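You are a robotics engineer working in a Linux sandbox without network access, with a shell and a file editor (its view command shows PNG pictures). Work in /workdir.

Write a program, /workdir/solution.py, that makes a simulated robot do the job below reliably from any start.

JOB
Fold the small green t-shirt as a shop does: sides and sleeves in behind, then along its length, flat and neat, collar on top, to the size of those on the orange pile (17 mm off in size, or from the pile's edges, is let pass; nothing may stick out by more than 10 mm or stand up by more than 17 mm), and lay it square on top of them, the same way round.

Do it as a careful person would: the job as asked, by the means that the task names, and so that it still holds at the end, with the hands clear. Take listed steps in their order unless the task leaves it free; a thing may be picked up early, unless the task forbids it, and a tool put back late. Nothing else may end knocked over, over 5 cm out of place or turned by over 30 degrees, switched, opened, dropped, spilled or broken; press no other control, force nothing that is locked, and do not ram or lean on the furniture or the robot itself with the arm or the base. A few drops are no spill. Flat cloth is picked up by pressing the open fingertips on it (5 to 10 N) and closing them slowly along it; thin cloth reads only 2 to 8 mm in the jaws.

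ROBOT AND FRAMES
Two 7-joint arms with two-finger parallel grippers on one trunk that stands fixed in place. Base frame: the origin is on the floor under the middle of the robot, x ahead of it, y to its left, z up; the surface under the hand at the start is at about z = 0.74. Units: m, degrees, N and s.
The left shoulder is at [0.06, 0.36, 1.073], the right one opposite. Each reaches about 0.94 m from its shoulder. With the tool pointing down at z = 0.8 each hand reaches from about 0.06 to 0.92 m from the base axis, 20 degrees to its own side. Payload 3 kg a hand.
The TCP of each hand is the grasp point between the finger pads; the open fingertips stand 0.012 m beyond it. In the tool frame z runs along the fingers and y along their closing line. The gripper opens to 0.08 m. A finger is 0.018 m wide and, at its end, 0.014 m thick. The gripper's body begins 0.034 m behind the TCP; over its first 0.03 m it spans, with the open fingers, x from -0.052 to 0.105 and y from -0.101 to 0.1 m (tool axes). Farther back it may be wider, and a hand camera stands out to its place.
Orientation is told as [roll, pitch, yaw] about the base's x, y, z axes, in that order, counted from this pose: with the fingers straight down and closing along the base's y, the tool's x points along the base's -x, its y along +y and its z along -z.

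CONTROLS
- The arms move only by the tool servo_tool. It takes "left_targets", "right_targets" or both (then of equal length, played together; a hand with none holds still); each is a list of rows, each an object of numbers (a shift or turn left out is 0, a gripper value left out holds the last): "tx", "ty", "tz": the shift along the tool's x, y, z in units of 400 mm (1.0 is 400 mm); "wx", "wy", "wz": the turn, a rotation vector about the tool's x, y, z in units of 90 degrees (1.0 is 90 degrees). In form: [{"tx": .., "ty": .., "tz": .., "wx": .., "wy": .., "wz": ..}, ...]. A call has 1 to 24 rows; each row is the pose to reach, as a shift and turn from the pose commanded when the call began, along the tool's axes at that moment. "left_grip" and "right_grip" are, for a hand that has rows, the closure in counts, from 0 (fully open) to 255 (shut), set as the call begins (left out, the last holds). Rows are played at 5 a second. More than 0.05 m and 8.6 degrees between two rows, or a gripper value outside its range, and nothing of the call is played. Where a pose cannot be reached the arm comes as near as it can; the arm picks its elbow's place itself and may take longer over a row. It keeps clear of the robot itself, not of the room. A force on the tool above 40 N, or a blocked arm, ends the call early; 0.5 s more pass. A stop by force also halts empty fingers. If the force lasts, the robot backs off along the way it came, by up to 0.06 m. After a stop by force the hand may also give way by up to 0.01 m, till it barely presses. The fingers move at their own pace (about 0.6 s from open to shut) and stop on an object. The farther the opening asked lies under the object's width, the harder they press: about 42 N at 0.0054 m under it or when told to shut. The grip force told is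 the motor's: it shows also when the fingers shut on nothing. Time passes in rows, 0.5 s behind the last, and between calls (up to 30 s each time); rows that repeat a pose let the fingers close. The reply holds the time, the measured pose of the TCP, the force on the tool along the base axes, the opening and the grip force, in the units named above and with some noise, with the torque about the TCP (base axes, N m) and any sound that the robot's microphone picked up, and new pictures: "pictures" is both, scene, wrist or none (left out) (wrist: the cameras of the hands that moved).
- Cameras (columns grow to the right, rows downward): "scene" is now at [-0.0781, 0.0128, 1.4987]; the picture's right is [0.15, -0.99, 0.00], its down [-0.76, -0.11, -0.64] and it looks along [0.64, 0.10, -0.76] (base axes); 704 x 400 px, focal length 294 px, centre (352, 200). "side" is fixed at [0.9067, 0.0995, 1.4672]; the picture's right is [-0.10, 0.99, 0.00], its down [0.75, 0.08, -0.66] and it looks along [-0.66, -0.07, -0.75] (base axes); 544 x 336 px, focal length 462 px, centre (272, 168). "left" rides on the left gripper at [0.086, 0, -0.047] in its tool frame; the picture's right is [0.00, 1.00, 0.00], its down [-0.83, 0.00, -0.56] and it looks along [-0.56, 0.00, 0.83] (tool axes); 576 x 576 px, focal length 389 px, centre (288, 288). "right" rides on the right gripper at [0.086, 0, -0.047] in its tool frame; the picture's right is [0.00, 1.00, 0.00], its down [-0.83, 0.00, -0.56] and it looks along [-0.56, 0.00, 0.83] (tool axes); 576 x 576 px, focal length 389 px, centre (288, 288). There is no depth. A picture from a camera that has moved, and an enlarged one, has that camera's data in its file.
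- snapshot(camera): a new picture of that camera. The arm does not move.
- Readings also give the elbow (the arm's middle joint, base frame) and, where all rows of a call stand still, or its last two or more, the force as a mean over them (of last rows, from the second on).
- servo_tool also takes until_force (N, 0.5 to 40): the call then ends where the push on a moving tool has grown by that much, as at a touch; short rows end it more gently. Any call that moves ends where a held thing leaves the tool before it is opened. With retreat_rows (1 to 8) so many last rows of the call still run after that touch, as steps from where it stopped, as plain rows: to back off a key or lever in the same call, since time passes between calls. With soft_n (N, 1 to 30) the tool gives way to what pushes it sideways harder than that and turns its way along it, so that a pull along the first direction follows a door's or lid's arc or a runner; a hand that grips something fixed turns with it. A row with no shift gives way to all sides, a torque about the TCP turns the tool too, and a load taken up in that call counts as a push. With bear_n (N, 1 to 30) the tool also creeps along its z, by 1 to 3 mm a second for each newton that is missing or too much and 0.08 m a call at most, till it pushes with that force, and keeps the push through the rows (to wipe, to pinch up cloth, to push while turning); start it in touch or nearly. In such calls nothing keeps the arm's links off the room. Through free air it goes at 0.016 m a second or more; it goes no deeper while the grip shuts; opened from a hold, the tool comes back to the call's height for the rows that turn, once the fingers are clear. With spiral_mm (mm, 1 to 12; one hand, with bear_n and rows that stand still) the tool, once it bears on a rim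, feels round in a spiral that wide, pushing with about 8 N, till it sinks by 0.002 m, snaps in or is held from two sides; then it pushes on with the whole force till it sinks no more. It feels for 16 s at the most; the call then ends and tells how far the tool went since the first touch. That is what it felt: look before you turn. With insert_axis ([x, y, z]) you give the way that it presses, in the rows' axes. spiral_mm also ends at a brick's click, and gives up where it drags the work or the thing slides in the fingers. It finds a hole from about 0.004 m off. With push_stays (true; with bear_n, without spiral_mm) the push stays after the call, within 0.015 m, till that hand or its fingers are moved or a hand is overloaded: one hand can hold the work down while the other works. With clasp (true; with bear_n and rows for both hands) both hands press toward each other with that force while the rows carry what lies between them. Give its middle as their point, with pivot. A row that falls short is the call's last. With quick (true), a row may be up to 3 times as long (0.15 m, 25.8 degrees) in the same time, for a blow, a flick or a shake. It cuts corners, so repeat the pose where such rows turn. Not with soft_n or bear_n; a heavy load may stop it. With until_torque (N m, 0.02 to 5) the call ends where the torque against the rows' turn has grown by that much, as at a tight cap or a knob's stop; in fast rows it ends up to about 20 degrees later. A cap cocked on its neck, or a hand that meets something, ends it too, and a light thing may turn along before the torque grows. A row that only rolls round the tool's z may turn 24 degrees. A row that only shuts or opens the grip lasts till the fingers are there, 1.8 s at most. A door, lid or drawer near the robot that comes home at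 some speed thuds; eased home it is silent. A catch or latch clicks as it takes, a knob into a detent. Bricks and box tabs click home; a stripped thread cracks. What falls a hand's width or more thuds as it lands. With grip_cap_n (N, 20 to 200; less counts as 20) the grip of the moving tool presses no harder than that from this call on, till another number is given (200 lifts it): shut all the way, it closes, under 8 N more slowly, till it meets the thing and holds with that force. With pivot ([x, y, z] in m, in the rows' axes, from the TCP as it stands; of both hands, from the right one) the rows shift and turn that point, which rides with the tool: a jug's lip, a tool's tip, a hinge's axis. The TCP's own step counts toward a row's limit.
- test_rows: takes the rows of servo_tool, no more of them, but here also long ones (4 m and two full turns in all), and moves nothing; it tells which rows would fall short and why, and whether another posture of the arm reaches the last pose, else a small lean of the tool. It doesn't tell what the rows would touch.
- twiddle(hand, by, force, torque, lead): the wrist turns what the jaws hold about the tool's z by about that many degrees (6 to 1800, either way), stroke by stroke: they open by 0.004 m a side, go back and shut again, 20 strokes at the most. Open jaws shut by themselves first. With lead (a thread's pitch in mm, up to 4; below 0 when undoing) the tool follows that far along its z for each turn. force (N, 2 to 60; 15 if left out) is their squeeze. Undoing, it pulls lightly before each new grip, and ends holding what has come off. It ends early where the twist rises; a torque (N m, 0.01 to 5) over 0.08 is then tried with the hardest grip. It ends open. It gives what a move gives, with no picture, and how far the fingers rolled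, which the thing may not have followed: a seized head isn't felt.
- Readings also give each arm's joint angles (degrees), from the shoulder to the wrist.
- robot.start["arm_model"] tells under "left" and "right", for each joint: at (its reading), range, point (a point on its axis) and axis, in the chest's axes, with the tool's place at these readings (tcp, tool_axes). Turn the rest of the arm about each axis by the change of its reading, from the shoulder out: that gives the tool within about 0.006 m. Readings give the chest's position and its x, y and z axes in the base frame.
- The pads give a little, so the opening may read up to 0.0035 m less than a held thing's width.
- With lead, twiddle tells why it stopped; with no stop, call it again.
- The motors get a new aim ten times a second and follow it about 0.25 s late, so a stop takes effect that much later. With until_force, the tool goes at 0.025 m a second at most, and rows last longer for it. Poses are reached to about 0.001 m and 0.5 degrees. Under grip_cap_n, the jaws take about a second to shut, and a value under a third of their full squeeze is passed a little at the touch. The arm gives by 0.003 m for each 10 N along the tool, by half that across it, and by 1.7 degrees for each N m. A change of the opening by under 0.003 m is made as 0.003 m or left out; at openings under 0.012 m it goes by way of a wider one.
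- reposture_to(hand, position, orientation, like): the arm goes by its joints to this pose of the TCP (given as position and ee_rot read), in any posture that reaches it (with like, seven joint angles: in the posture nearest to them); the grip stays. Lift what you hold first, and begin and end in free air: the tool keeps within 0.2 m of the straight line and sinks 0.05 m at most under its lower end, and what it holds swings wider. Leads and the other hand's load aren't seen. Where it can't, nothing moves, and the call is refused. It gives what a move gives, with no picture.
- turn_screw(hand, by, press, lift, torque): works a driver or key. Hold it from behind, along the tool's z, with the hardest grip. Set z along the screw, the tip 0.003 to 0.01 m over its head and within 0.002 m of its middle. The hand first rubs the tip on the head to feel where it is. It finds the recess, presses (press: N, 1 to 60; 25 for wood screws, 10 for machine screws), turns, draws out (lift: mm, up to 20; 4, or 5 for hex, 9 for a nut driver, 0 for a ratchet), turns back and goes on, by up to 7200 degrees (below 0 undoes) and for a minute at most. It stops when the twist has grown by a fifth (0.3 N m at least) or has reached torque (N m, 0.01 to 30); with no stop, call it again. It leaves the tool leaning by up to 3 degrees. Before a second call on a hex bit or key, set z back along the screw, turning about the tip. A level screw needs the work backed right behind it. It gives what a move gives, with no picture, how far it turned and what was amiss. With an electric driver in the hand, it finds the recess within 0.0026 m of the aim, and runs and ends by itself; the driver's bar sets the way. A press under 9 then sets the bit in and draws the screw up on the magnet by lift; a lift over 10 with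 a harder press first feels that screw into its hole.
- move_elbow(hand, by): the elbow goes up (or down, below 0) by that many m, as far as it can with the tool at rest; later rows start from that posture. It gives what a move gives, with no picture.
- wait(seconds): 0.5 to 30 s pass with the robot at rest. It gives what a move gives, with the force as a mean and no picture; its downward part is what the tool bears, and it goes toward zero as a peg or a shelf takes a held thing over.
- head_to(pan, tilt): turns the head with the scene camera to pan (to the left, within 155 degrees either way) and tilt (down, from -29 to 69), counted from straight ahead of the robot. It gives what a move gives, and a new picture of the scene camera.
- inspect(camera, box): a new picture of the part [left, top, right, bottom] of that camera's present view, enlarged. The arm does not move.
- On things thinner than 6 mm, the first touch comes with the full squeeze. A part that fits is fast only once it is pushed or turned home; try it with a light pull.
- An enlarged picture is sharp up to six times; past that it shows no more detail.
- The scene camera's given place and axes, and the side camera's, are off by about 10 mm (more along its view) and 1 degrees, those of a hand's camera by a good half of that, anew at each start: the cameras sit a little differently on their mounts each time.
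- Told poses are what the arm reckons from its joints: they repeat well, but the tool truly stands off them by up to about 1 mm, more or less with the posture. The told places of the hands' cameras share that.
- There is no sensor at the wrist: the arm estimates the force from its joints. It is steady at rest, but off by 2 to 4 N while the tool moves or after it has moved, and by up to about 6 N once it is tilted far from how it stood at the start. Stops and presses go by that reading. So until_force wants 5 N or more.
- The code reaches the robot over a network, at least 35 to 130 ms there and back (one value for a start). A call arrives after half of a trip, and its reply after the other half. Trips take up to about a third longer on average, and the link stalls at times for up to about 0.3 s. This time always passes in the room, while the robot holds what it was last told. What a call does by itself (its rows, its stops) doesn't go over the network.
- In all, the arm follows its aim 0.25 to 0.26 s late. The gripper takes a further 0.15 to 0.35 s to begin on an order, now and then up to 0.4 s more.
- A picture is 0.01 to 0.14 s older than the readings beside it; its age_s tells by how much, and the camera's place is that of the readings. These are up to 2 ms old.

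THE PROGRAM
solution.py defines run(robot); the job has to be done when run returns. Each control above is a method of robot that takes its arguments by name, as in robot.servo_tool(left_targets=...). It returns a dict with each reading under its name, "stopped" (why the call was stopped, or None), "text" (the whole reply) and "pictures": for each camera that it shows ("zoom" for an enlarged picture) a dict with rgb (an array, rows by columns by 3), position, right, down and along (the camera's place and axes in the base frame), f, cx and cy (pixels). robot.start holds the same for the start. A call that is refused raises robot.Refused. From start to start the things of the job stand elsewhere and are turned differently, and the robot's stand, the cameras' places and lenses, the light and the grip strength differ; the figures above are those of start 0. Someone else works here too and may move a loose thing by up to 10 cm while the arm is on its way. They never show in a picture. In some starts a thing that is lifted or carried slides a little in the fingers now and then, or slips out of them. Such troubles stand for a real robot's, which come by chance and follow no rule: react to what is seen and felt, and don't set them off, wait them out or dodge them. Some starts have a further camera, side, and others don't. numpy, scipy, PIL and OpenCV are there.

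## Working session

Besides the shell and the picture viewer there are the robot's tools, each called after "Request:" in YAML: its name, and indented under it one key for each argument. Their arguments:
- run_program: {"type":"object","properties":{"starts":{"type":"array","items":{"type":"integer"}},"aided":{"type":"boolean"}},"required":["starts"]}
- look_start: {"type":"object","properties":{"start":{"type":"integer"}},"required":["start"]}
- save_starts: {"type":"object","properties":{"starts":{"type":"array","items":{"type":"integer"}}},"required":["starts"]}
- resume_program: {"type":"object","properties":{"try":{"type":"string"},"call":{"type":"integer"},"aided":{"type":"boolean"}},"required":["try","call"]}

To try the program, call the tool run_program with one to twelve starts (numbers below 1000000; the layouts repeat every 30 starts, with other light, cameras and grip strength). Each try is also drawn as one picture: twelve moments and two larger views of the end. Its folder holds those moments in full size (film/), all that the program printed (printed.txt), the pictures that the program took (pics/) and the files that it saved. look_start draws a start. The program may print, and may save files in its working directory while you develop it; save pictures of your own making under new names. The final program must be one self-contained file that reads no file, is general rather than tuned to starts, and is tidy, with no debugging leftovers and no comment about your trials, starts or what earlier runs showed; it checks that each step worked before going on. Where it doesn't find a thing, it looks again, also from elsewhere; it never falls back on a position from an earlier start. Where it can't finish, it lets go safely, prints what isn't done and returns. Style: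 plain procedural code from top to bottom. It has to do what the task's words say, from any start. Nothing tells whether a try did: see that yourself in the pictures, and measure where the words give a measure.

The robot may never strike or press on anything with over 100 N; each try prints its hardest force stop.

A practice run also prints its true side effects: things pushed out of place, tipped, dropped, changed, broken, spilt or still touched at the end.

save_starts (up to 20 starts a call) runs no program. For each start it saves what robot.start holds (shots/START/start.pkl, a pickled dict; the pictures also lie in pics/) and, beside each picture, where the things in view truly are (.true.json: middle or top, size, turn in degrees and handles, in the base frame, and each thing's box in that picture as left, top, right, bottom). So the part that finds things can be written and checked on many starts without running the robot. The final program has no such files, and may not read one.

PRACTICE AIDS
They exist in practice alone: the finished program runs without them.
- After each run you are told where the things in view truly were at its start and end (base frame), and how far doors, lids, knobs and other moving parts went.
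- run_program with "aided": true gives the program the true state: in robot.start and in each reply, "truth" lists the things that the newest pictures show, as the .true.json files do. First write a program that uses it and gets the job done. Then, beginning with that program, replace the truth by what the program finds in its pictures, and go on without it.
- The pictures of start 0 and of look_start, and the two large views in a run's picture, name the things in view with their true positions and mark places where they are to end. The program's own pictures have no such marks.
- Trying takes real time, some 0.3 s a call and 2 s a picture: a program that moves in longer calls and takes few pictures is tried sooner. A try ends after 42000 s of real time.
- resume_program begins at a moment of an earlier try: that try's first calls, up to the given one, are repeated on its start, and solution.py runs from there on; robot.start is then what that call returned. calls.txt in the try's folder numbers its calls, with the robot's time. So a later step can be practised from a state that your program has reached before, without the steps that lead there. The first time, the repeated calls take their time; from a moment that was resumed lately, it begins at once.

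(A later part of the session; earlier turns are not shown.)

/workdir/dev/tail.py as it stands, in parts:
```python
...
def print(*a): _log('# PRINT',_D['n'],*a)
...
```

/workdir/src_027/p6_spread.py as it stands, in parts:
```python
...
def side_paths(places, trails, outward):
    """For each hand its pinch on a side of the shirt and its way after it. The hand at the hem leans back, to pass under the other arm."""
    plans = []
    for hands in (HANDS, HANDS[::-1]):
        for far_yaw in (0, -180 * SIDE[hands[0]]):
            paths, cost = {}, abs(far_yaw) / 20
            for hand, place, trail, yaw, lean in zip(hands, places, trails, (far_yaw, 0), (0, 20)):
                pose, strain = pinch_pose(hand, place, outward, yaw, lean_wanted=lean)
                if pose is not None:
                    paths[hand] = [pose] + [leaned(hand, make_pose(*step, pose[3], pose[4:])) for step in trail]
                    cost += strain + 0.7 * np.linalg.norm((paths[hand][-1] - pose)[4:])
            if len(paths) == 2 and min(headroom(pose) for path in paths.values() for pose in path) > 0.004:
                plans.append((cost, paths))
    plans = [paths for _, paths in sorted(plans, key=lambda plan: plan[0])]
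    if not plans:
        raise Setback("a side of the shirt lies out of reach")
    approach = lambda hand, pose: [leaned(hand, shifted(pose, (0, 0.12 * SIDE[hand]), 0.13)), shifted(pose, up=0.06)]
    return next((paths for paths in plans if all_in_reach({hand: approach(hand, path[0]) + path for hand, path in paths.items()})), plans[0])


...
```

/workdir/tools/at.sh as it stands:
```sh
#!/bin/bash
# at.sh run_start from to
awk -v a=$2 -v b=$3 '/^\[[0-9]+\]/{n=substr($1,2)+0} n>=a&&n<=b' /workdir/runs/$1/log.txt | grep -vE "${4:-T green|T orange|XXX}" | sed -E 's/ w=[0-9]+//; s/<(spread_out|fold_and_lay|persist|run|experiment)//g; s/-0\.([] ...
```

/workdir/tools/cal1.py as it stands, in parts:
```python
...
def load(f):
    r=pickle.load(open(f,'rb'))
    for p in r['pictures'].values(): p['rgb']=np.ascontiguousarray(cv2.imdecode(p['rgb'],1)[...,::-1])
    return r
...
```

Request:
run_program:
  starts: [224,254,236,266,221,239,233,227,235,218,214,229]
  aided: true

```text
start 224: the program ran to its end; ended at 1110 s after 513 calls; force stops 0; side effects: none; picture: runs/027_start224/film.png
truly, at the start (base frame, m): small green t-shirt middle [0.703, 0.077, 0.766], its own corners (two of the hem, then the upper outer ends) [[0.717, 0.064, 0.741], [0.709, 0.13, 0.741], [0.703, 0.172, 0.745], [0.734, -0.016, 0.741]], the middle of its top edge [0.749, 0.183, 0.741], 24% lying open; folded orange t-shirt middle [0.8, -0.365, 0.771], turned -104.0 degrees; folded orange t-shirt middle [0.81, -0.365, 0.75], turned -107.0 degrees
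truly, at the end (base frame, m): small green t-shirt middle [0.767, 0.017, 0.746], its own corners (two of the hem, then the upper outer ends) [[0.546, -0.109, 0.742], [0.555, 0.029, 0.756], [0.833, 0.057, 0.76], [0.877, -0.178, 0.753]], the middle of its top edge [0.959, 0.061, 0.742], 70% lying open

start 254: the program ran to its end; ended at 1119 s after 559 calls; force stops 0; side effects: none; picture: runs/027_start254/film.png
truly, at the start (base frame, m): small green t-shirt middle [0.703, 0.078, 0.766], its own corners (two of the hem, then the upper outer ends) [[0.717, 0.064, 0.741], [0.709, 0.131, 0.741], [0.703, 0.173, 0.745], [0.734, -0.016, 0.741]], the middle of its top edge [0.749, 0.183, 0.741], 24% lying open; folded orange t-shirt middle [0.8, -0.365, 0.771], turned -104.0 degrees; folded orange t-shirt middle [0.81, -0.365, 0.75], turned -107.0 degrees
truly, at the end (base frame, m): small green t-shirt middle [0.649, 0.071, 0.746], its own corners (two of the hem, then the upper outer ends) [[0.578, -0.185, 0.742], [0.727, -0.023, 0.742], [0.557, 0.291, 0.741], [0.837, -0.008, 0.747]], the middle of its top edge [0.719, 0.214, 0.742], 61% lying open; folded orange t-shirt middle [0.8, -0.365, 0.771], turned -104.0 degrees; folded orange t-shirt middle [0.81, -0.365, 0.75], turned -107.0 degrees

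start 236: the program ran to its end; ended at 387 s after 233 calls; force stops 0; side effects: baking tee on the floor; picture: runs/027_start236/film.png
truly, at the start (base frame, m): small green t-shirt middle [0.702, -0.003, 0.766], its own corners (two of the hem, then the upper outer ends) [[0.721, -0.007, 0.741], [0.679, 0.045, 0.741], [0.653, 0.078, 0.745], [0.778, -0.067, 0.741]], the middle of its top edge [0.686, 0.111, 0.741], 24% lying open; folded orange t-shirt middle [0.713, -0.231, 0.771], turned -110.0 degrees; folded orange t-shirt middle [0.723, -0.228, 0.75], turned -113.0 degrees
truly, at the end (base frame, m): small green t-shirt middle [0.379, 0.389, 0.021], its own corners (two of the hem, then the upper outer ends) [[0.469, 0.374, 0.002], [0.491, 0.402, 0.001], [0.425, 0.531, 0.011], [0.317, 0.349, 0.032]], the middle of its top edge [0.264, 0.365, 0.002], 28% lying open

start 266: the program ran to its end; ended at 1067 s after 541 calls; force stops 0; side effects: none; picture: runs/027_start266/film.png
truly, at the start (base frame, m): small green t-shirt middle [0.702, -0.003, 0.766], its own corners (two of the hem, then the upper outer ends) [[0.721, -0.007, 0.741], [0.679, 0.045, 0.741], [0.653, 0.078, 0.745], [0.778, -0.067, 0.741]], the middle of its top edge [0.686, 0.111, 0.741], 24% lying open; folded orange t-shirt middle [0.713, -0.231, 0.771], turned -110.0 degrees; folded orange t-shirt middle [0.723, -0.228, 0.75], turned -113.0 degrees
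truly, at the end (base frame, m): small green t-shirt middle [0.711, -0.239, 0.795], its own corners (two of the hem, then the upper outer ends) [[0.789, -0.219, 0.79], [0.774, -0.307, 0.787], [0.751, -0.265, 0.802], [0.747, -0.209, 0.795]], the middle of its top edge [0.82, -0.275, 0.783], 29% lying open

start 221: the program ran to its end; ended at 291 s after 159 calls; force stops 0; side effects: none; picture: runs/027_start221/film.png
truly, at the start (base frame, m): small green t-shirt middle [0.633, 0.043, 0.766], its own corners (two of the hem, then the upper outer ends) [[0.65, 0.036, 0.741], [0.618, 0.094, 0.741], [0.597, 0.131, 0.745], [0.697, -0.033, 0.741]], the middle of its top edge [0.636, 0.158, 0.741], 24% lying open; folded orange t-shirt middle [0.622, -0.248, 0.771], turned -94.0 degrees; folded orange t-shirt middle [0.632, -0.248, 0.75], turned -96.0 degrees
truly, at the end (base frame, m): small green t-shirt middle [0.606, -0.248, 0.794], its own corners (two of the hem, then the upper outer ends) [[0.705, -0.223, 0.786], [0.676, -0.277, 0.792], [0.649, -0.212, 0.8], [0.636, -0.293, 0.791]], the middle of its top edge [0.725, -0.253, 0.783], 27% lying open; folded orange t-shirt middle [0.622, -0.248, 0.771], turned -94.0 degrees

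start 239: the program ran to its end; ended at 352 s after 190 calls; force stops 0; side effects: none; picture: runs/027_start239/film.png
truly, at the start (base frame, m): small green t-shirt middle [0.679, 0.049, 0.766], its own corners (two of the hem, then the upper outer ends) [[0.693, 0.036, 0.741], [0.682, 0.102, 0.741], [0.675, 0.144, 0.745], [0.713, -0.044, 0.741]], the middle of its top edge [0.721, 0.156, 0.741], 24% lying open; folded orange t-shirt middle [0.671, -0.29, 0.771], turned -100.0 degrees; folded orange t-shirt middle [0.681, -0.292, 0.75], turned -103.0 degrees
truly, at the end (base frame, m): small green t-shirt middle [0.659, -0.279, 0.794], its own corners (two of the hem, then the upper outer ends) [[0.75, -0.286, 0.787], [0.737, -0.33, 0.788], [0.701, -0.235, 0.798], [0.68, -0.318, 0.794]], the middle of its top edge [0.774, -0.3, 0.783], 28% lying open

start 233: the program ran to its end; ended at 352 s after 180 calls; force stops 0; side effects: none; picture: runs/027_start233/film.png
truly, at the start (base frame, m): small green t-shirt middle [0.585, 0.116, 0.766], its own corners (two of the hem, then the upper outer ends) [[0.6, 0.103, 0.741], [0.587, 0.169, 0.741], [0.579, 0.21, 0.745], [0.623, 0.024, 0.741]], the middle of its top edge [0.624, 0.224, 0.741], 24% lying open; folded orange t-shirt middle [0.521, -0.227, 0.771], turned -68.0 degrees; folded orange t-shirt middle [0.529, -0.219, 0.75], turned -71.0 degrees
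truly, at the end (base frame, m): small green t-shirt middle [0.511, -0.227, 0.795], its own corners (two of the hem, then the upper outer ends) [[0.557, -0.169, 0.784], [0.592, -0.248, 0.784], [0.545, -0.181, 0.795], [0.558, -0.237, 0.793]], the middle of its top edge [0.626, -0.179, 0.783], 29% lying open; folded orange t-shirt middle [0.521, -0.227, 0.771], turned -68.0 degrees; folded orange t-shirt middle [0.529, -0.219, 0.75], turned -71.0 degrees

start 227: the program ran to its end; ended at 941 s after 453 calls; force stops 0; side effects: none; picture: runs/027_start227/film.png
truly, at the start (base frame, m): small green t-shirt middle [0.608, 0.034, 0.766], its own corners (two of the hem, then the upper outer ends) [[0.627, 0.035, 0.741], [0.574, 0.075, 0.741], [0.54, 0.1, 0.745], [0.697, -0.009, 0.741]], the middle of its top edge [0.564, 0.14, 0.741], 24% lying open; folded orange t-shirt middle [0.614, -0.423, 0.771], turned -69.0 degrees; folded orange t-shirt middle [0.623, -0.415, 0.75], turned -71.0 degrees
truly, at the end (base frame, m): small green t-shirt middle [0.597, -0.434, 0.795], its own corners (two of the hem, then the upper outer ends) [[0.657, -0.393, 0.792], [0.672, -0.425, 0.787], [0.622, -0.37, 0.806], [0.632, -0.462, 0.793]], the middle of its top edge [0.715, -0.407, 0.783], 27% lying open; folded orange t-shirt middle [0.61, -0.427, 0.771], turned -69.0 degrees; folded orange t-shirt middle [0.619, -0.419, 0.75], turned -70.0 degrees

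start 235: the program ran to its end; ended at 376 s after 206 calls; force stops 0; side effects: none; picture: runs/027_start235/film.png
truly, at the start (base frame, m): small green t-shirt middle [0.711, -0.141, 0.766], its own corners (two of the hem, then the upper outer ends) [[0.728, -0.147, 0.741], [0.693, -0.09, 0.741], [0.671, -0.054, 0.745], [0.778, -0.213, 0.741]], the middle of its top edge [0.708, -0.026, 0.741], 24% lying open; folded orange t-shirt middle [0.704, -0.413, 0.771], turned -86.0 degrees; folded orange t-shirt middle [0.717, -0.406, 0.75], turned -88.0 degrees
truly, at the end (base frame, m): small green t-shirt middle [0.69, -0.406, 0.795], its own corners (two of the hem, then the upper outer ends) [[0.763, -0.38, 0.808], [0.773, -0.444, 0.786], [0.723, -0.348, 0.797], [0.735, -0.444, 0.792]], the middle of its top edge [0.805, -0.393, 0.785], 26% lying open; folded orange t-shirt middle [0.709, -0.415, 0.771], turned -87.0 degrees; folded orange t-shirt middle [0.722, -0.409, 0.75], turned -89.0 degrees

start 218: the program ran to its end; ended at 1018 s after 507 calls; force stops 0; side effects: none; picture: runs/027_start218/film.png
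truly, at the start (base frame, m): small green t-shirt middle [0.706, -0.066, 0.766], its own corners (two of the hem, then the upper outer ends) [[0.724, -0.072, 0.741], [0.687, -0.016, 0.741], [0.664, 0.019, 0.745], [0.776, -0.137, 0.741]], the middle of its top edge [0.7, 0.048, 0.741], 24% lying open; folded orange t-shirt middle [0.707, -0.413, 0.771], turned -107.0 degrees; folded orange t-shirt middle [0.717, -0.411, 0.75], turned -109.0 degrees
truly, at the end (base frame, m): small green t-shirt middle [0.71, -0.411, 0.795], its own corners (two of the hem, then the upper outer ends) [[0.773, -0.417, 0.783], [0.732, -0.486, 0.785], [0.746, -0.45, 0.791], [0.758, -0.378, 0.798]], the middle of its top edge [0.816, -0.467, 0.782], 28% lying open; folded orange t-shirt middle [0.714, -0.416, 0.771], turned -115.0 degrees

start 214: the program ran to its end; ended at 339 s after 189 calls; force stops 0; side effects: none; picture: runs/027_start214/film.png
truly, at the start (base frame, m): small green t-shirt middle [0.553, -0.028, 0.766], its own corners (two of the hem, then the upper outer ends) [[0.571, -0.034, 0.741], [0.536, 0.023, 0.741], [0.514, 0.059, 0.745], [0.621, -0.1, 0.741]], the middle of its top edge [0.551, 0.087, 0.741], 24% lying open; folded orange t-shirt middle [0.646, -0.262, 0.771], turned -72.0 degrees; folded orange t-shirt middle [0.655, -0.251, 0.75], turned -75.0 degrees
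truly, at the end (base frame, m): small green t-shirt middle [0.623, -0.265, 0.795], its own corners (two of the hem, then the upper outer ends) [[0.674, -0.201, 0.785], [0.703, -0.28, 0.798], [0.642, -0.206, 0.807], [0.656, -0.317, 0.79]], the middle of its top edge [0.729, -0.234, 0.783], 26% lying open; folded orange t-shirt middle [0.642, -0.273, 0.771], turned -74.0 degrees

start 229: the program ran to its end; ended at 321 s after 176 calls; force stops 0; side effects: none; picture: runs/027_start229/film.png
truly, at the start (base frame, m): small green t-shirt middle [0.704, -0.02, 0.766], its own corners (two of the hem, then the upper outer ends) [[0.722, -0.025, 0.741], [0.683, 0.029, 0.741], [0.657, 0.062, 0.745], [0.777, -0.086, 0.741]], the middle of its top edge [0.692, 0.094, 0.741], 24% lying open; folded orange t-shirt middle [0.738, -0.346, 0.771], turned -105.0 degrees; folded orange t-shirt middle [0.748, -0.346, 0.75], turned -107.0 degrees
truly, at the end (base frame, m): small green t-shirt middle [0.722, -0.349, 0.793], its own corners (two of the hem, then the upper outer ends) [[0.809, -0.359, 0.791], [0.791, -0.405, 0.79], [0.791, -0.322, 0.799], [0.74, -0.402, 0.791]], the middle of its top edge [0.837, -0.386, 0.784], 29% lying open
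```

```bash
cd /workdir; python tools/att.py '027_*' | sed -E 's/stopped in row [0-9]+ //g; s/; the commanded pose is now the measured one//g; s/a side of the shirt lies out of reach/side/g' | cut -c1-520
```

```text
214:
   A1@32 -esFhb strip[166,167,169,165,149] p[211,180] p[209,180] p[209,180] p[216,179] p[221,180] ends[[4,-3],[-11,7]] LAID@180[11,0,8] z36 p[222,180]
218:
   A1@34 -eshhbb strip[176,176,171,164,149] p[214,185] p[216,186] > p[216,186] p[232,206] p[235,206] ends[[-3,12],[14,6]] LAID@204[19,7,8] z32 <204 GIVEUP is off the pile's size or edges by 19 mm.> >
   A2@236 -FeFeehFthbbhb strip[169,164,161,155,147] p[219,172] p[220,172] > p[220,171] p[231,197] p[228,194] ends[[-4,6],[5,1]] LAID@489[6,0,6] z35 > p[229,195]
221:
   A1@32 -eh strip[168,167,170,165,144] p[213,182] p[216,182] p[216,181] p[227,183] p[231,181] ends[[5,1],[-1,-4]] LAID@150[6,1,12] z37 p[232,182]
224:
   A1@34 -eshhbh <122 S: a sleeve lies out of reach.>- strip[190,178,170,154,139] <156 GIVEUP is off the pile's width with its sides folded in by 19 mm.>
   A2@165 -e <183 S: miss.>-e <217 S: the cloth lies out of reach.>seeeeeshhh <385 S: the cloth lies out of reach.>sh <404 S: the cloth lies out of reach.>shshhhhb EXC
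227:
   A1@32 -eesFh strip[186,178,176,166,150] p[213,186] p[214,187] > p[215,186] p[222,207] p[229,203] ends[[0,5],[15,0]] LAID@200[15,0,5] z32 <200 GIVEUP is off the pile's size or edges by 15 mm.> >
   A2@228 -FeFeFe <308 S: miss.>-sFhb strip[181,178,173,165,149] p[211,180] p[208,182] > p[209,182] p[228,185] p[236,184] ends[[2,4],[4,-2]] LAID@432[6,0,7] z33 > p[235,184]
229:
   A1@34 -eh strip[179,176,165,160,145] p[218,180] p[218,181] > p[217,181] p[237,189] p[240,188] ends[[5,8],[3,0]] LAID@159[13,0,4] z27 > p[240,188]
233:
   A1@34 -esFh strip[177,175,172,165,156] p[220,180] p[219,181] p[219,181] p[236,194] p[238,193] ends[[0,12],[2,4]] LAID@171[12,0,8] z34 p[238,194]
235:
   A1@34 -ehbb strip[172,168,163,151,132] p[219,177] p[220,177] > p[221,177] p[218,177] p[222,179] ends[[3,-6],[-13,7]] LAID@189[13,0,6] z33 > p[221,179]
236:
   A1@34 -ehFeFe <138 S: miss.> <153 GIVEUP the green shirt is not to be seen.> <168 GIVEUP the green shirt is not to be seen.> <183 GIVEUP the green shirt is not to be seen.> <198 GIVEUP the green shirt is not to be seen.> <213 GIVEUP the green shirt is not to be seen.> <218 Not done: is not folded and on the pile.> <228 Not done: the green shirt is not to be seen.>
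239:
   A1@32 -ehb strip[176,173,170,160,141] p[218,181] p[218,182] > p[218,182] p[224,184] p[229,185] ends[[2,5],[-9,9]] LAID@173[9,4,4] z29 > p[229,185]
254:
   A1@34 -eshb <94 S: a sleeve lies out of reach.>- <122 GIVEUP a hand fell short of its place.>
   A2@131 -eeFeF <194 S: the cloth lies out of reach.>sFeF <232 S: the cloth lies out of reach.>sFeshbhbhh <358 S: the cloth lies out of reach.>sh <377 S: the cloth lies out of reach.>shshhhh <489 GIVEUP would not lie flat.>
   A3@500 -Fe <529 S: the cloth lies out of reach.>s EXC
266:
   A1@34 - <46 S: still hangs in a bundle.>eeFhb strip[188,180,175,164,136] <128 GIVEUP is off the pile's width with its sides folded in by 16 mm.>
   A2@137 -eF <164 S: the cloth lies out of reach.>sFeFeFe <250 S: the cloth lies out of reach.>seeeFeFshFhFthb <430 S: a sleeve lies out of reach.>- strip[182,176,171,164,162] p[217,182] p[218,181] > p[217,181] p[224,196] p[230,196] ends[[3,2],[4,6]] LAID@524[10,1,5] z31 > p[231,196]
```

```bash
cd /workdir && grep -E " look |tail|span|PRINT" runs/027_start236/log.txt | head -24; tools/at.sh 027_start236 119 141 'T green|T orange|^    q|photograph' | cut -c1-190; ls runs/027_start236/*.pkl | sed 's/.*\/r//; s/.pkl//' | tr '\n' ' '
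```

```text
# 38 look None 0.2568 0.4995 0.6022 False 0.0349 [0.157,0.0274]
[39] t=43.0 w=49 travel<pinch<hold_by_tip_and_tail<shake_out l:[0.4003,0.5197,1.05][0.,0.,-60] F[1,1,-2] w0.04 r:[0.6368,-0.0674,0.811][-0.,0.,-44] F[0.,0.,-1] w0.04 
[40] t=45.6 w=97 pinch<hold_by_tip_and_tail<shake_out<spread_out l:[0.4001,0.5196,1.05][0.,0.,-60] F[1,1,-1] w0.04 r:[0.6363,-0.066,0.7611][0.,0.,-44] F[-2,-1,5] w0.0398 
[41] t=46.8 w=122 stay<pinch<hold_by_tip_and_tail<shake_out l:[0.4001,0.5197,1.05][0.,0.,-60] F[1,1,-1] w0.04 r:[0.6364,-0.0658,0.7603][0.,0.,-44] F[-2,-1,5] w0.0398 
[42] t=47.9 w=148 stay<pinch<hold_by_tip_and_tail<shake_out l:[0.4001,0.5197,1.05][0.,0.,-60] F[1,1,-1] w0.04 r:[0.6367,-0.0655,0.7598][0.,-0.,-44] F[1,3,6] w0.0023 
[43] t=53.3 w=223 carry<hold_by_tip_and_tail<shake_out<spread_out l:[0.4002,0.5197,1.05][0.,0.,-60] F[-0.,1,-1] w0.04 r:[0.5853,0.024,1.032][5,-4,0.] F[2,-1,1] w0.0021 
[44] t=54.6 w=241 carry<hold_by_tip_and_tail<shake_out<spread_out l:[0.4002,0.5196,1.05][0.,0.,-60] F[-0.,1,-1] w0.04 r:[0.5857,-0.128,0.948][0.,0.,0.] F[1,1,1] w0.0021 
[45] t=57.4 w=275 hold_by_tip_and_tail<shake_out<spread_out<fold_and_lay l:[0.5164,0.1842,1.013][-0.,34,180] F[1,-0.,-0.] w0.04 r:[0.5857,-0.1275,0.9474][0.,0.,0.] F[2,-1,-0.] w0.0021 
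[46] t=57.4 w=276 photograph<hold_by_tip_and_tail<shake_out<spread_out<fold_and_lay 
# 46 tail [0.6183,0.1129] [0.0128,0.9999]
[47] t=60.5 w=318 pinch<hold_by_tip_and_tail<shake_out<spread_out l:[0.6186,0.1007,0.8795][-0.,0.,-1] F[-2,-0.,-2] w0.04 r:[0.5857,-0.1278,0.9475][0.,0.,0.] F[2,-1,-0.] w0.0021 
[48] t=62.3 w=340 pinch<hold_by_tip_and_tail<shake_out<spread_out l:[0.6169,0.0999,0.8104][-0.,0.,-0.] F[-2,-0.,-1] w0.04 r:[0.5857,-0.1276,0.9474][0.,0.,0.] F[2,-1,0.] w0.0021 
[49] t=64.9 w=385 pinch<hold_by_tip_and_tail<shake_out<spread_out l:[0.6186,0.1012,0.7607][-0.,0.,-1] F[-1,-1,-1] w0.04 r:[0.5856,-0.1276,0.9474][0.,0.,0.] F[1,-1,-0.] w0.0021 
[50] t=66.0 w=410 stay<pinch<hold_by_tip_and_tail<shake_out l:[0.6193,0.101,0.7558][-0.,-0.,-1] F[-2,-0.,7] w0.0398 r:[0.5855,-0.1276,0.9475][0.,0.,0.] F[1,-1,0.] w0.0021 
[51] t=67.2 w=436 stay<pinch<hold_by_tip_and_tail<shake_out l:[0.6196,0.1003,0.7562][-0.,-0.,-1] F[-1,-2,8] w0.0026 r:[0.5855,-0.1275,0.9473][0.,0.,0.] F[1,-0.,-0.] w0.0021 
[52] t=69.7 w=486 carry<carry_pair<hold_by_tip_and_tail<shake_out l:[0.6346,0.3446,1.099][0.,0.,7] F[1,-10,-0.] w0.0026 r:[0.6347,-0.0053,1.101][0.,0.,0.] F[-0.,7,0.] w0.0023 
[53] t=71.0 w=505 carry<carry_pair<pull_taut<hold_by_tip_and_tail l:[0.6343,0.347,1.099][0.,0.,7] F[1,-8,-0.] w0.0026 r:[0.6342,-0.0063,1.101][0.,0.,0.] F[1,6,1] w0.0023 STOP stopped in row 3 (right hand): the force on the tool changed by as much as was asked; the commanded 
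# 53 span 0.36 0.3533
[55] t=76.7 w=576 carry<carry_pair<lay_toward_robot<hold_by_tip_and_tail l:[0.4974,0.3466,0.7577][0.,-0.,8] F[0.,-9,-1] w0.0026 r:[0.4983,-0.0048,0.7623][0.,-0.,-0.] F[0.,8,5] w0.0023 
[56] t=78.9 w=608 stay<let_go<lay_toward_robot<hold_by_tip_and_tail l:[0.4977,0.3459,0.7585][0.,-0.,7] F[0.,-2,-2] w0.0205 r:[0.4981,-0.0014,0.7636][0.,-0.,0.] F[0.,2,2] w0.0203 
[57] t=80.2 w=619 let_go<lay_toward_robot<hold_by_tip_and_tail<shake_out l:[0.4758,0.3484,0.8168][0.,-0.,8] F[2,-0.,-2] w0.0205 r:[0.4772,-0.0089,0.8198][-0.,0.,-0.] F[1,1,-1] w0.0203 
# 63 look ends 0.3843 0.8051 0.6718 False 0.0819 [0.1571,0.1363]
# 69 span 0.2646 0.2944
# 77 look hem 0.6988 0.9991 0.7323 True 0.1046 [0.1555,0.1569]
[119] t=212.5 carry<carry_pair<lay_toward_robot<hold_by_tip_and_tail l:[0.4967,0.3886,0.7575][0,0,6] F[1,-1,-2] w0.0026 r:[0.4947,-0.0493,0.7608][0,0,0] F[2,0,1] w0.0023 
[120] t=213.6 stay<let_go<lay_toward_robot<hold_by_tip_and_tail l:[0.4969,0.3888,0.7578][0,0,6] F[0,0,-2] w0.0195 r:[0.4956,-0.0489,0.76][0,0,0] F[1,-1,-1] w0.0203 
[121] t=215.1 let_go<lay_toward_robot<hold_by_tip_and_tail<shake_out l:[0.4772,0.3886,0.8177][0,0,6] F[-1,-1,-1] w0.0198 r:[0.4745,-0.0497,0.82][0,0,0] F[1,-1,0] w0.0203 
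[122] t=218.7 travel<look_down<search<find_shirt l:[0.5959,0.1707,1.173][0,34,-180] F[0,-2,0] w0.0801 r:[0.4006,-0.5208,1.05][0,0,60] F[1,-1,1] w0.0796 
[124] t=220.3 park<travel<look_down<search l:[0.5959,0.1711,1.173][0,34,-180] F[0,-2,0] w0.0801 r:[0.4001,-0.5192,1.05][0,0,60] F[0,-2,1] w0.0796 
[125] t=221.1 park<travel<look_down<search<find_shirt l:[0.5959,0.1711,1.173][0,34,-180] F[0,-2,-1] w0.0801 r:[0.3999,-0.5199,1.05][0,0,60] F[0,-2,2] w0.0796 
[126] t=223.7 park<travel<look_down<search l:[0.4,0.5204,1.05][0,0,-60] F[-1,-1,-2] w0.0801 r:[0.4001,-0.5197,1.05][0,0,60] F[0,-1,1] w0.0796 
[127] t=225.7 park<travel<look_down<search<find_shirt l:[0.4002,0.5199,1.05][0,0,-60] F[-1,-2,-2] w0.0801 r:[0.3998,-0.5201,1.05][0,0,60] F[0,0,-1] w0.0796 
[128] t=228.2 travel<look_down<search<find_shirt l:[0.4763,0.2684,1.173][0,34,-180] F[1,-2,0] w0.0801 r:[0.4,-0.5201,1.05][0,0,60] F[1,0,-1] w0.0796 
[130] t=229.8 travel<look_down<search<find_shirt l:[0.3847,0.3504,1.173][0,30,-180] F[0,1,1] w0.0801 r:[0.4004,-0.52,1.051][0,0,60] F[0,-2,0] w0.0796 
# 131 look ends 0.1796 0.3883 0.4639 False 0.0064 [-0.0052,0.1554]
[132] t=235.2 travel<pinch<take_to_middle<shake_out l:[0.4293,0.4131,0.8102][0,0,0] F[0,0,-1] w0.04 r:[0.3998,-0.5201,1.05][0,0,60] F[1,0,-1] w0.0395 
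[133] t=238.5 pinch<take_to_middle<shake_out l:[0.43,0.4122,0.76][0,0,0] F[0,-1,-1] w0.04 r:[0.3998,-0.52,1.05][0,0,60] F[1,0,1] w0.0395 
[134] t=239.6 stay<pinch<take_to_middle<shake_out l:[0.43,0.4123,0.7525][0,0,0] F[0,-2,0] w0.04 r:[0.3999,-0.52,1.05][0,0,60] F[1,-1,1] w0.0395 
[135] t=240.8 stay<pinch<take_to_middle<shake_out l:[0.4299,0.4123,0.7522][0,0,0] F[-1,-1,2] w0.0 r:[0.3998,-0.52,1.05][0,0,60] F[0,-1,1] w0.0395 
[136] t=242.2 stay<pinch<take_to_middle<shake_out l:[0.4299,0.4123,0.7522][0,0,0] F[-2,-1,6] w0.0 r:[0.3997,-0.5201,1.05][0,0,60] F[0,-1,1] w0.0395 
# 136 pinch [0]
[137] t=243.9 stay<pinch<take_to_middle<shake_out l:[0.4298,0.4123,0.7522][0,0,0] F[0,-1,0] w0.04 r:[0.3998,-0.5201,1.05][0,0,60] F[1,-1,1] w0.0395 
[138] t=244.9 pinch<take_to_middle<shake_out l:[0.4295,0.4123,0.8195][0,0,0] F[-1,0,-1] w0.04 r:[0.4003,-0.5194,1.05][0,0,60] F[1,0,1] w0.0395 
# PRINT 138 Spreading the shirt: the fingers caught too little cloth.
[139] t=245.6 stay<put_down_and_clear l:[0.4295,0.412,0.8196][0,0,0] F[-1,0,0] w0.04 r:[0.4,-0.5198,1.05][0,0,60] F[1,-1,-1] w0.0395 
[140] t=247.4 park<put_down_and_clear l:[0.4296,0.4119,0.8196][0,0,0] F[-1,0,0] w0.04 r:[0.3999,-0.5198,1.05][0,0,60] F[0,-1,-1] w0.0796 
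[141] t=248.2 park<put_down_and_clear l:[0.4296,0.4119,0.8196][0,0,0] F[0,0,0] w0.04 r:[0.3999,-0.5199,1.051][0,0,60] F[1,-1,0] w0.0796 
002 004 006 008 010 012 014 016 018 020 022 024 026 028 030 032 034 036 038 046 061 063 077 085 100 102 110 123 129 131 145 147 149 151 153 160 162 164 166 168 175 177 179 181 183 190 192 194 196 198 205 207 209 211 213 220 222 224 226 228 
```

View /workdir/runs/027_start236/film.png

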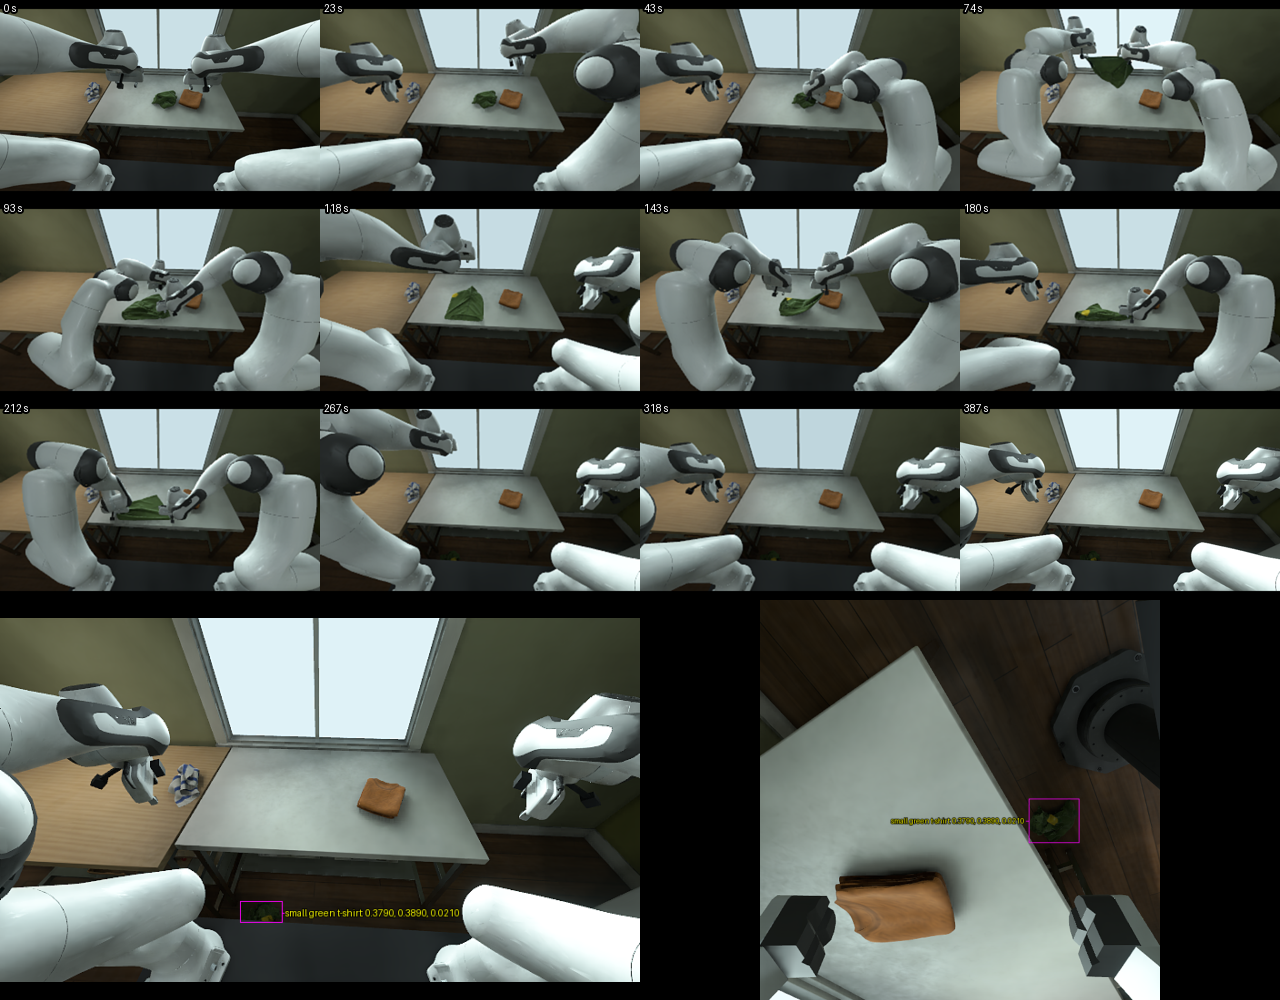

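```bash
cd /workdir && cat > /tmp/v2.py <<'E'
import sys,pickle,cv2,numpy as np
def get(run,n):
    r=pickle.load(open('/workdir/runs/%s/r%03d.pkl'%(run,n),'rb'))
    p=list(r['pictures'].values())[0]
    return cv2.imdecode(p['rgb'],1)
out=sys.argv[1]; ims=[]; c=int(sys.argv[2]); w=int(sys.argv[3])
for a in sys.argv[4:]:
    run,ns=a.split(':')
    for n in ns.split(','):
        im=cv2.resize(get(run,int(n)),(w,w),interpolation=cv2.INTER_AREA)
        im=cv2.convertScaleAbs(im,alpha=1.3,beta=0)
        cv2.putText(im,run[-3:]+'@'+n,(5,16),0,0.55,(0,0,255),2); ims.append(im)
while len(ims)%c: ims.append(np.zeros_like(ims[0]))
cv2.imwrite(out,np.vstack([np.hstack(ims[i:i+c]) for i in range(0,len(ims),c)]))
E
cp /tmp/v2.py tools/raw.py; python tools/raw.py view/v.png 4 330 027_start236:46,63,77,102,110,123,129,131; tools/at.sh 027_start236 122 131 'T orange|^    q' | grep -E "T green|photo" | cut -c1-170; python - <<'E'
import glob,re
# how often has the shirt stayed on a hand at a look?
for d in sorted(glob.glob('runs/02*_*')):
    L=open(d+'/log.txt').read().split('\n'); last=''
    for l in L:
        if l.startswith('['): last=l
        if 'T green' in l and 'look_down' in last:
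            z=float(l.split('top ')[1].split()[0])
            if z>0.87: print(d,last.split()[0],z)
E
```

```text
    T green [[0.597,0.239,0.757],[0.578,0.243,0.742],[0.639,0.16,0.884],[0.603,0.226,1.097]] neck [0.623,0.198,1.141] top 1.195 corners [[0.528,0.226],[0.634,0.142],[0.67
[123] t=218.7 photograph<look_down<search<find_shirt<find_shirt 
    T green [[0.593,0.241,0.757],[0.574,0.243,0.742],[0.642,0.164,0.884],[0.603,0.227,1.097]] neck [0.623,0.198,1.141] top 1.195 corners [[0.522,0.219],[0.638,0.144],[0.6
    T green [[0.585,0.253,0.757],[0.564,0.245,0.742],[0.655,0.163,0.884],[0.602,0.228,1.097]] neck [0.626,0.2,1.141] top 1.194 corners [[0.5,0.246],[0.522,0.181],[0.649,0
    T green [[0.585,0.253,0.757],[0.564,0.245,0.742],[0.658,0.162,0.884],[0.602,0.228,1.097]] neck [0.626,0.2,1.141] top 1.194 corners [[0.506,0.244],[0.523,0.176],[0.652
    T green [[0.471,0.394,0.744],[0.501,0.361,0.742],[0.402,0.583,0.752],[0.359,0.492,0.962]] neck [0.364,0.537,1.008] top 1.062 corners [[0.332,0.549],[0.427,0.28],[0.52
    T green [[0.471,0.394,0.744],[0.501,0.362,0.742],[0.417,0.567,0.751],[0.358,0.493,0.961]] neck [0.369,0.534,1.007] top 1.061 corners [[0.335,0.54],[0.415,0.284],[0.52
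    T green [[0.501,0.358,0.755],[0.491,0.321,0.742],[0.534,0.231,0.884],[0.488,0.323,1.085]] neck [0.503,0.291,1.138] top 1.192 corners [[0.417,0.33],[0.425,0.241],[0.57
[129] t=228.2 photograph<look_down<search<find_shirt<find_shirt 
    T green [[0.5,0.359,0.754],[0.491,0.321,0.742],[0.531,0.243,0.881],[0.487,0.325,1.085]] neck [0.503,0.292,1.137] top 1.191 corners [[0.415,0.331],[0.433,0.246],[0.569
    T green [[0.331,0.487,0.766],[0.301,0.474,0.733],[0.421,0.355,0.873],[0.386,0.414,1.087]] neck [0.409,0.377,1.134] top 1.19 corners [[0.257,0.394],[0.414,0.331],[0.42
[131] t=229.8 photograph<look_down<search<find_shirt<find_shirt 
    T green [[0.337,0.486,0.764],[0.309,0.476,0.729],[0.425,0.342,0.874],[0.386,0.413,1.086]] neck [0.409,0.376,1.134] top 1.19 corners [[0.272,0.365],[0.415,0.324],[0.43
runs/027_start236 [122] 1.195
runs/027_start236 [123] 1.195
runs/027_start236 [124] 1.194
runs/027_start236 [125] 1.194
runs/027_start236 [126] 1.062
runs/027_start236 [127] 1.061
runs/027_start236 [128] 1.192
runs/027_start236 [129] 1.191
runs/027_start236 [130] 1.19
runs/027_start236 [131] 1.19
```

View /workdir/view/v.png

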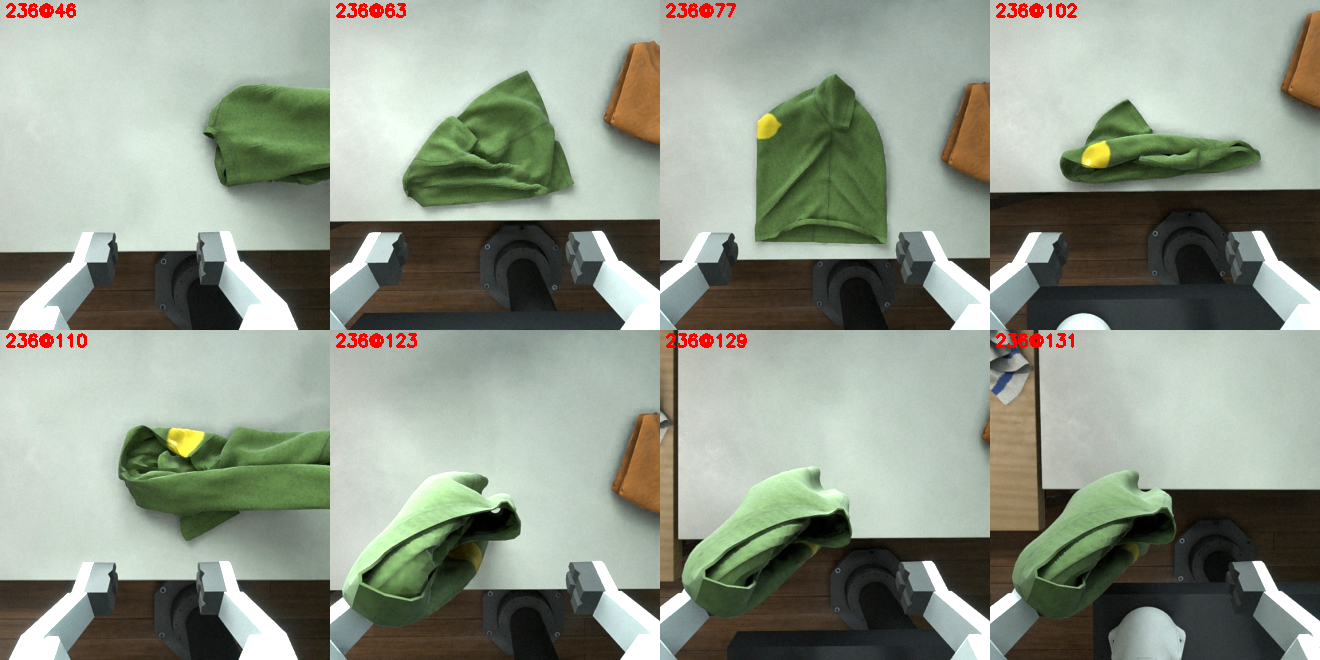

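```bash
cd /workdir && cat tools/looks.py | head -20; for r in 224 254; do echo $r; grep " look " runs/027_start$r/log.txt | awk '{printf "%s:%s %.2f/%.2f/%.2f%s  ",$2,$4,$5,$6,$7,($8=="True"?"F":"")}'; echo; done; tools/at.sh 027_start254 109 122 'T green|T orange|photograph' | cut -c1-230 | tail -22
```

```text
# looks.py out pat cols width [slice] [half]: top views of the shirt looks only (one row per start)
import sys;sys.path.insert(0,'/workdir/tools')
from sheet import *
out,pat,cols,w=sys.argv[1],sys.argv[2],int(sys.argv[3]),int(sys.argv[4])
sl=eval('slice(%s)'%sys.argv[5]) if len(sys.argv)>5 else slice(None)
half=float(sys.argv[6]) if len(sys.argv)>6 else 0.29
ims=[];lab=[]
for d in sorted(sum([glob.glob('/workdir/runs/'+q) for q in pat.split(',')],[]),key=lambda s:int(re.findall(r'start(\d+)',s)[0])):
    row=[]; log=open(d+'/log.txt').read()
    for m in re.finditer(r'^# (\d+) (look|fold|strip|packet|laid)\b ?(\S*)',log,re.M):
        n=int(m.group(1)); f=d+'/r%03d.pkl'%n
        if row and row[-1][2]==n: continue
        try: r=load(f)
        except FileNotFoundError: continue
        p=list(r['pictures'].values())[0]
        t=[t for t in r.get('truth') or [] if 'green' in t['name']]
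        z=0.746
        if t: mid=t[0]['centre'][:2]; z=t[0]['centre'][2]
        elif m.group(2) in('packet',): mid=eval(m.group(3))
        else: mid=(0.58,0.1)
224
36:None 0.26/0.51/0.61  61:ends 0.51/0.68/0.92  73:shoulders 0.57/0.96/0.59  87:hem 0.83/1.00/0.66  99:hem 0.90/0.86/0.72  106:brush 0.85/0.85/0.73  122:hem 0.91/0.89/0.75  131:None 0.90/0.89/0.76  167:None 0.45/0.77/0.64  176:ends 0.23/0.49/0.60  190:None 0.23/0.47/0.60  217:ends 0.50/0.64/0.91  228:shoulders 0.50/0.63/0.91  237:ends 0.27/0.49/0.62  262:ends 0.36/0.67/0.72  285:ends 0.38/0.73/0.61  310:ends 0.54/0.77/0.69  333:ends 0.41/0.67/0.86  349:shoulders 0.60/0.96/0.58  361:hem 0.84/1.00/0.69  373:hem 0.85/0.93/0.74  385:hem 0.69/0.89/0.79  392:shoulders 0.69/0.89/0.79  404:hem 0.67/0.90/0.83  411:shoulders 0.66/0.90/0.82  423:hem 0.65/0.86/0.81  437:shoulders 0.66/0.95/0.58  451:hem 0.86/0.97/0.73  463:hem 0.82/0.93/0.73  475:hem 0.79/0.99/0.65  491:hem 0.89/0.95/0.77  498:brush 0.89/0.96/0.81  
254
36:None 0.26/0.50/0.61  61:ends 0.50/0.68/0.92  73:shoulders 0.51/0.85/0.61  87:hem 0.88/0.96/0.66  94:brush 0.96/0.94/0.80  101:None 0.96/0.95/0.80  133:None 0.41/0.77/0.64  142:ends 0.24/0.43/0.58  167:ends 0.42/0.77/0.62F  194:ends 0.54/0.61/0.97F  205:shoulders 0.54/0.61/0.97F  232:ends 0.50/0.65/0.94F  243:shoulders 0.50/0.66/0.94F  268:ends 0.54/0.65/0.97  280:shoulders 0.58/0.99/0.60  296:hem 0.92/0.98/0.76  311:brush 0.85/0.98/0.75  323:hem 0.92/0.86/0.81  330:brush 0.84/0.85/0.81  344:hem 0.71/0.92/0.79  358:hem 0.74/0.94/0.80  365:shoulders 0.75/0.93/0.80  377:hem 0.64/0.87/0.80  384:shoulders 0.63/0.86/0.79  400:hem 0.62/0.92/0.79  414:shoulders 0.69/0.99/0.55  428:hem 0.80/0.91/0.73  444:hem 0.85/0.96/0.72  456:hem 0.81/0.84/0.71  470:hem 0.78/0.87/0.66  504:None 0.40/0.67/0.57F  529:ends 0.52/0.66/0.93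  540:shoulders 0.52/0.66/0.93  
[113] t=197.4 travel<look_down<search<find_shirt l:[0.6747,0.0514,1.173][0,34,180] F[-1,-1,-1] w0.08 r:[0.399,-0.5183,1.051][0,0,60] F[1,1,-1] w0.08 
    q [20,8,10,104,-26,40,-136] [-17,-30,-8,151,-4,59,-82]
[115] t=199.0 travel<look_down<search<find_shirt l:[0.663,0.007,1.173][0,34,-180] F[0,0,0] w0.08 r:[0.4,-0.5207,1.05][0,0,60] F[1,0,-1] w0.08 
    q [23,10,11,100,-29,44,-130] [-17,-30,-8,151,-5,58,-81]
# 116 fold -1 0.1681 0.135 0.0643
# 116 fold -1 0.1415 0.4109 0.0685
[117] t=199.0 all_in_reach<<genexpr><side_paths<carry_side<fold_side l:[0.663,0.007,1.173][0,34,-180] F[0,0,0] w0.08 r:[0.4,-0.5207,1.05][0,0,60] F[1,0,-1] w0.08 
    TXT left hand would fall short: row 2, 3, 4, 5, 6, 7, 8, 9, 10, 11, 12 (row 2: joint 7 at its end (1 is at the shoulder); short by 0.075 m and 65.0 degrees; another posture of the arm reaches the last pose)
    TXT right hand would fall short: row 8, 9, 10, 11, 12 (row 8: the arm would meet the other arm; short by 0.031 m and 2.0 degrees; another posture of the arm reaches the last pose)
[118] t=203.2 travel<pinch<carry_side<fold_side l:[0.5523,-0.1104,0.8117][0,-20,4] F[-1,-1,2] w0.04 r:[0.8282,-0.1165,0.813][0,16,-176] F[1,1,1] w0.0398 
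    q [55,40,-11,105,-22,23,71] [12,60,9,68,-18,38,-155]
[119] t=205.9 pinch<carry_side<fold_side l:[0.5519,-0.1091,0.7577][0,-20,3] F[0,-1,1] w0.04 r:[0.8283,-0.1216,0.7581][0,16,-176] F[1,0,2] w0.0398 
    q [55,47,-11,103,-22,20,72] [12,66,9,65,-19,34,-155]
[120] t=207.1 stay<pinch<carry_side<fold_side l:[0.5531,-0.1095,0.7565][0,-20,3] F[-1,-1,5] w0.04 r:[0.8297,-0.1214,0.7576][0,16,-176] F[-1,0,6] w0.0398 
    q [54,48,-11,102,-22,20,71] [12,67,9,64,-19,34,-155]
[121] t=208.5 stay<pinch<carry_side<fold_side l:[0.5535,-0.1086,0.7566][0,-20,3] F[-1,0,7] w0.0032 r:[0.8297,-0.1198,0.7579][0,16,-176] F[0,3,8] w0.0036 
    q [54,47,-11,102,-22,19,71] [12,67,9,64,-19,34,-155]
# 121 pinch [0.0036,0.0032]
[122] t=212.0 carry<carry_side<fold_side l:[0.5462,-0.0164,0.7837][0,-20,4] F[0,-1,1] w0.0032 r:[0.8189,0.0293,0.7885][-6,28,-178] F[1,0,-1] w0.0036 
    TXT left hand out of reach, approached as far as the arm can: row 7 (row 7: the arm would meet the other arm; short by 0.01 m and 0.0 degrees)
    q [61,38,-22,121,-11,10,59] [7,78,38,53,-67,37,-126]
# PRINT 122 This attempt is given up: a hand fell short of its place.
```

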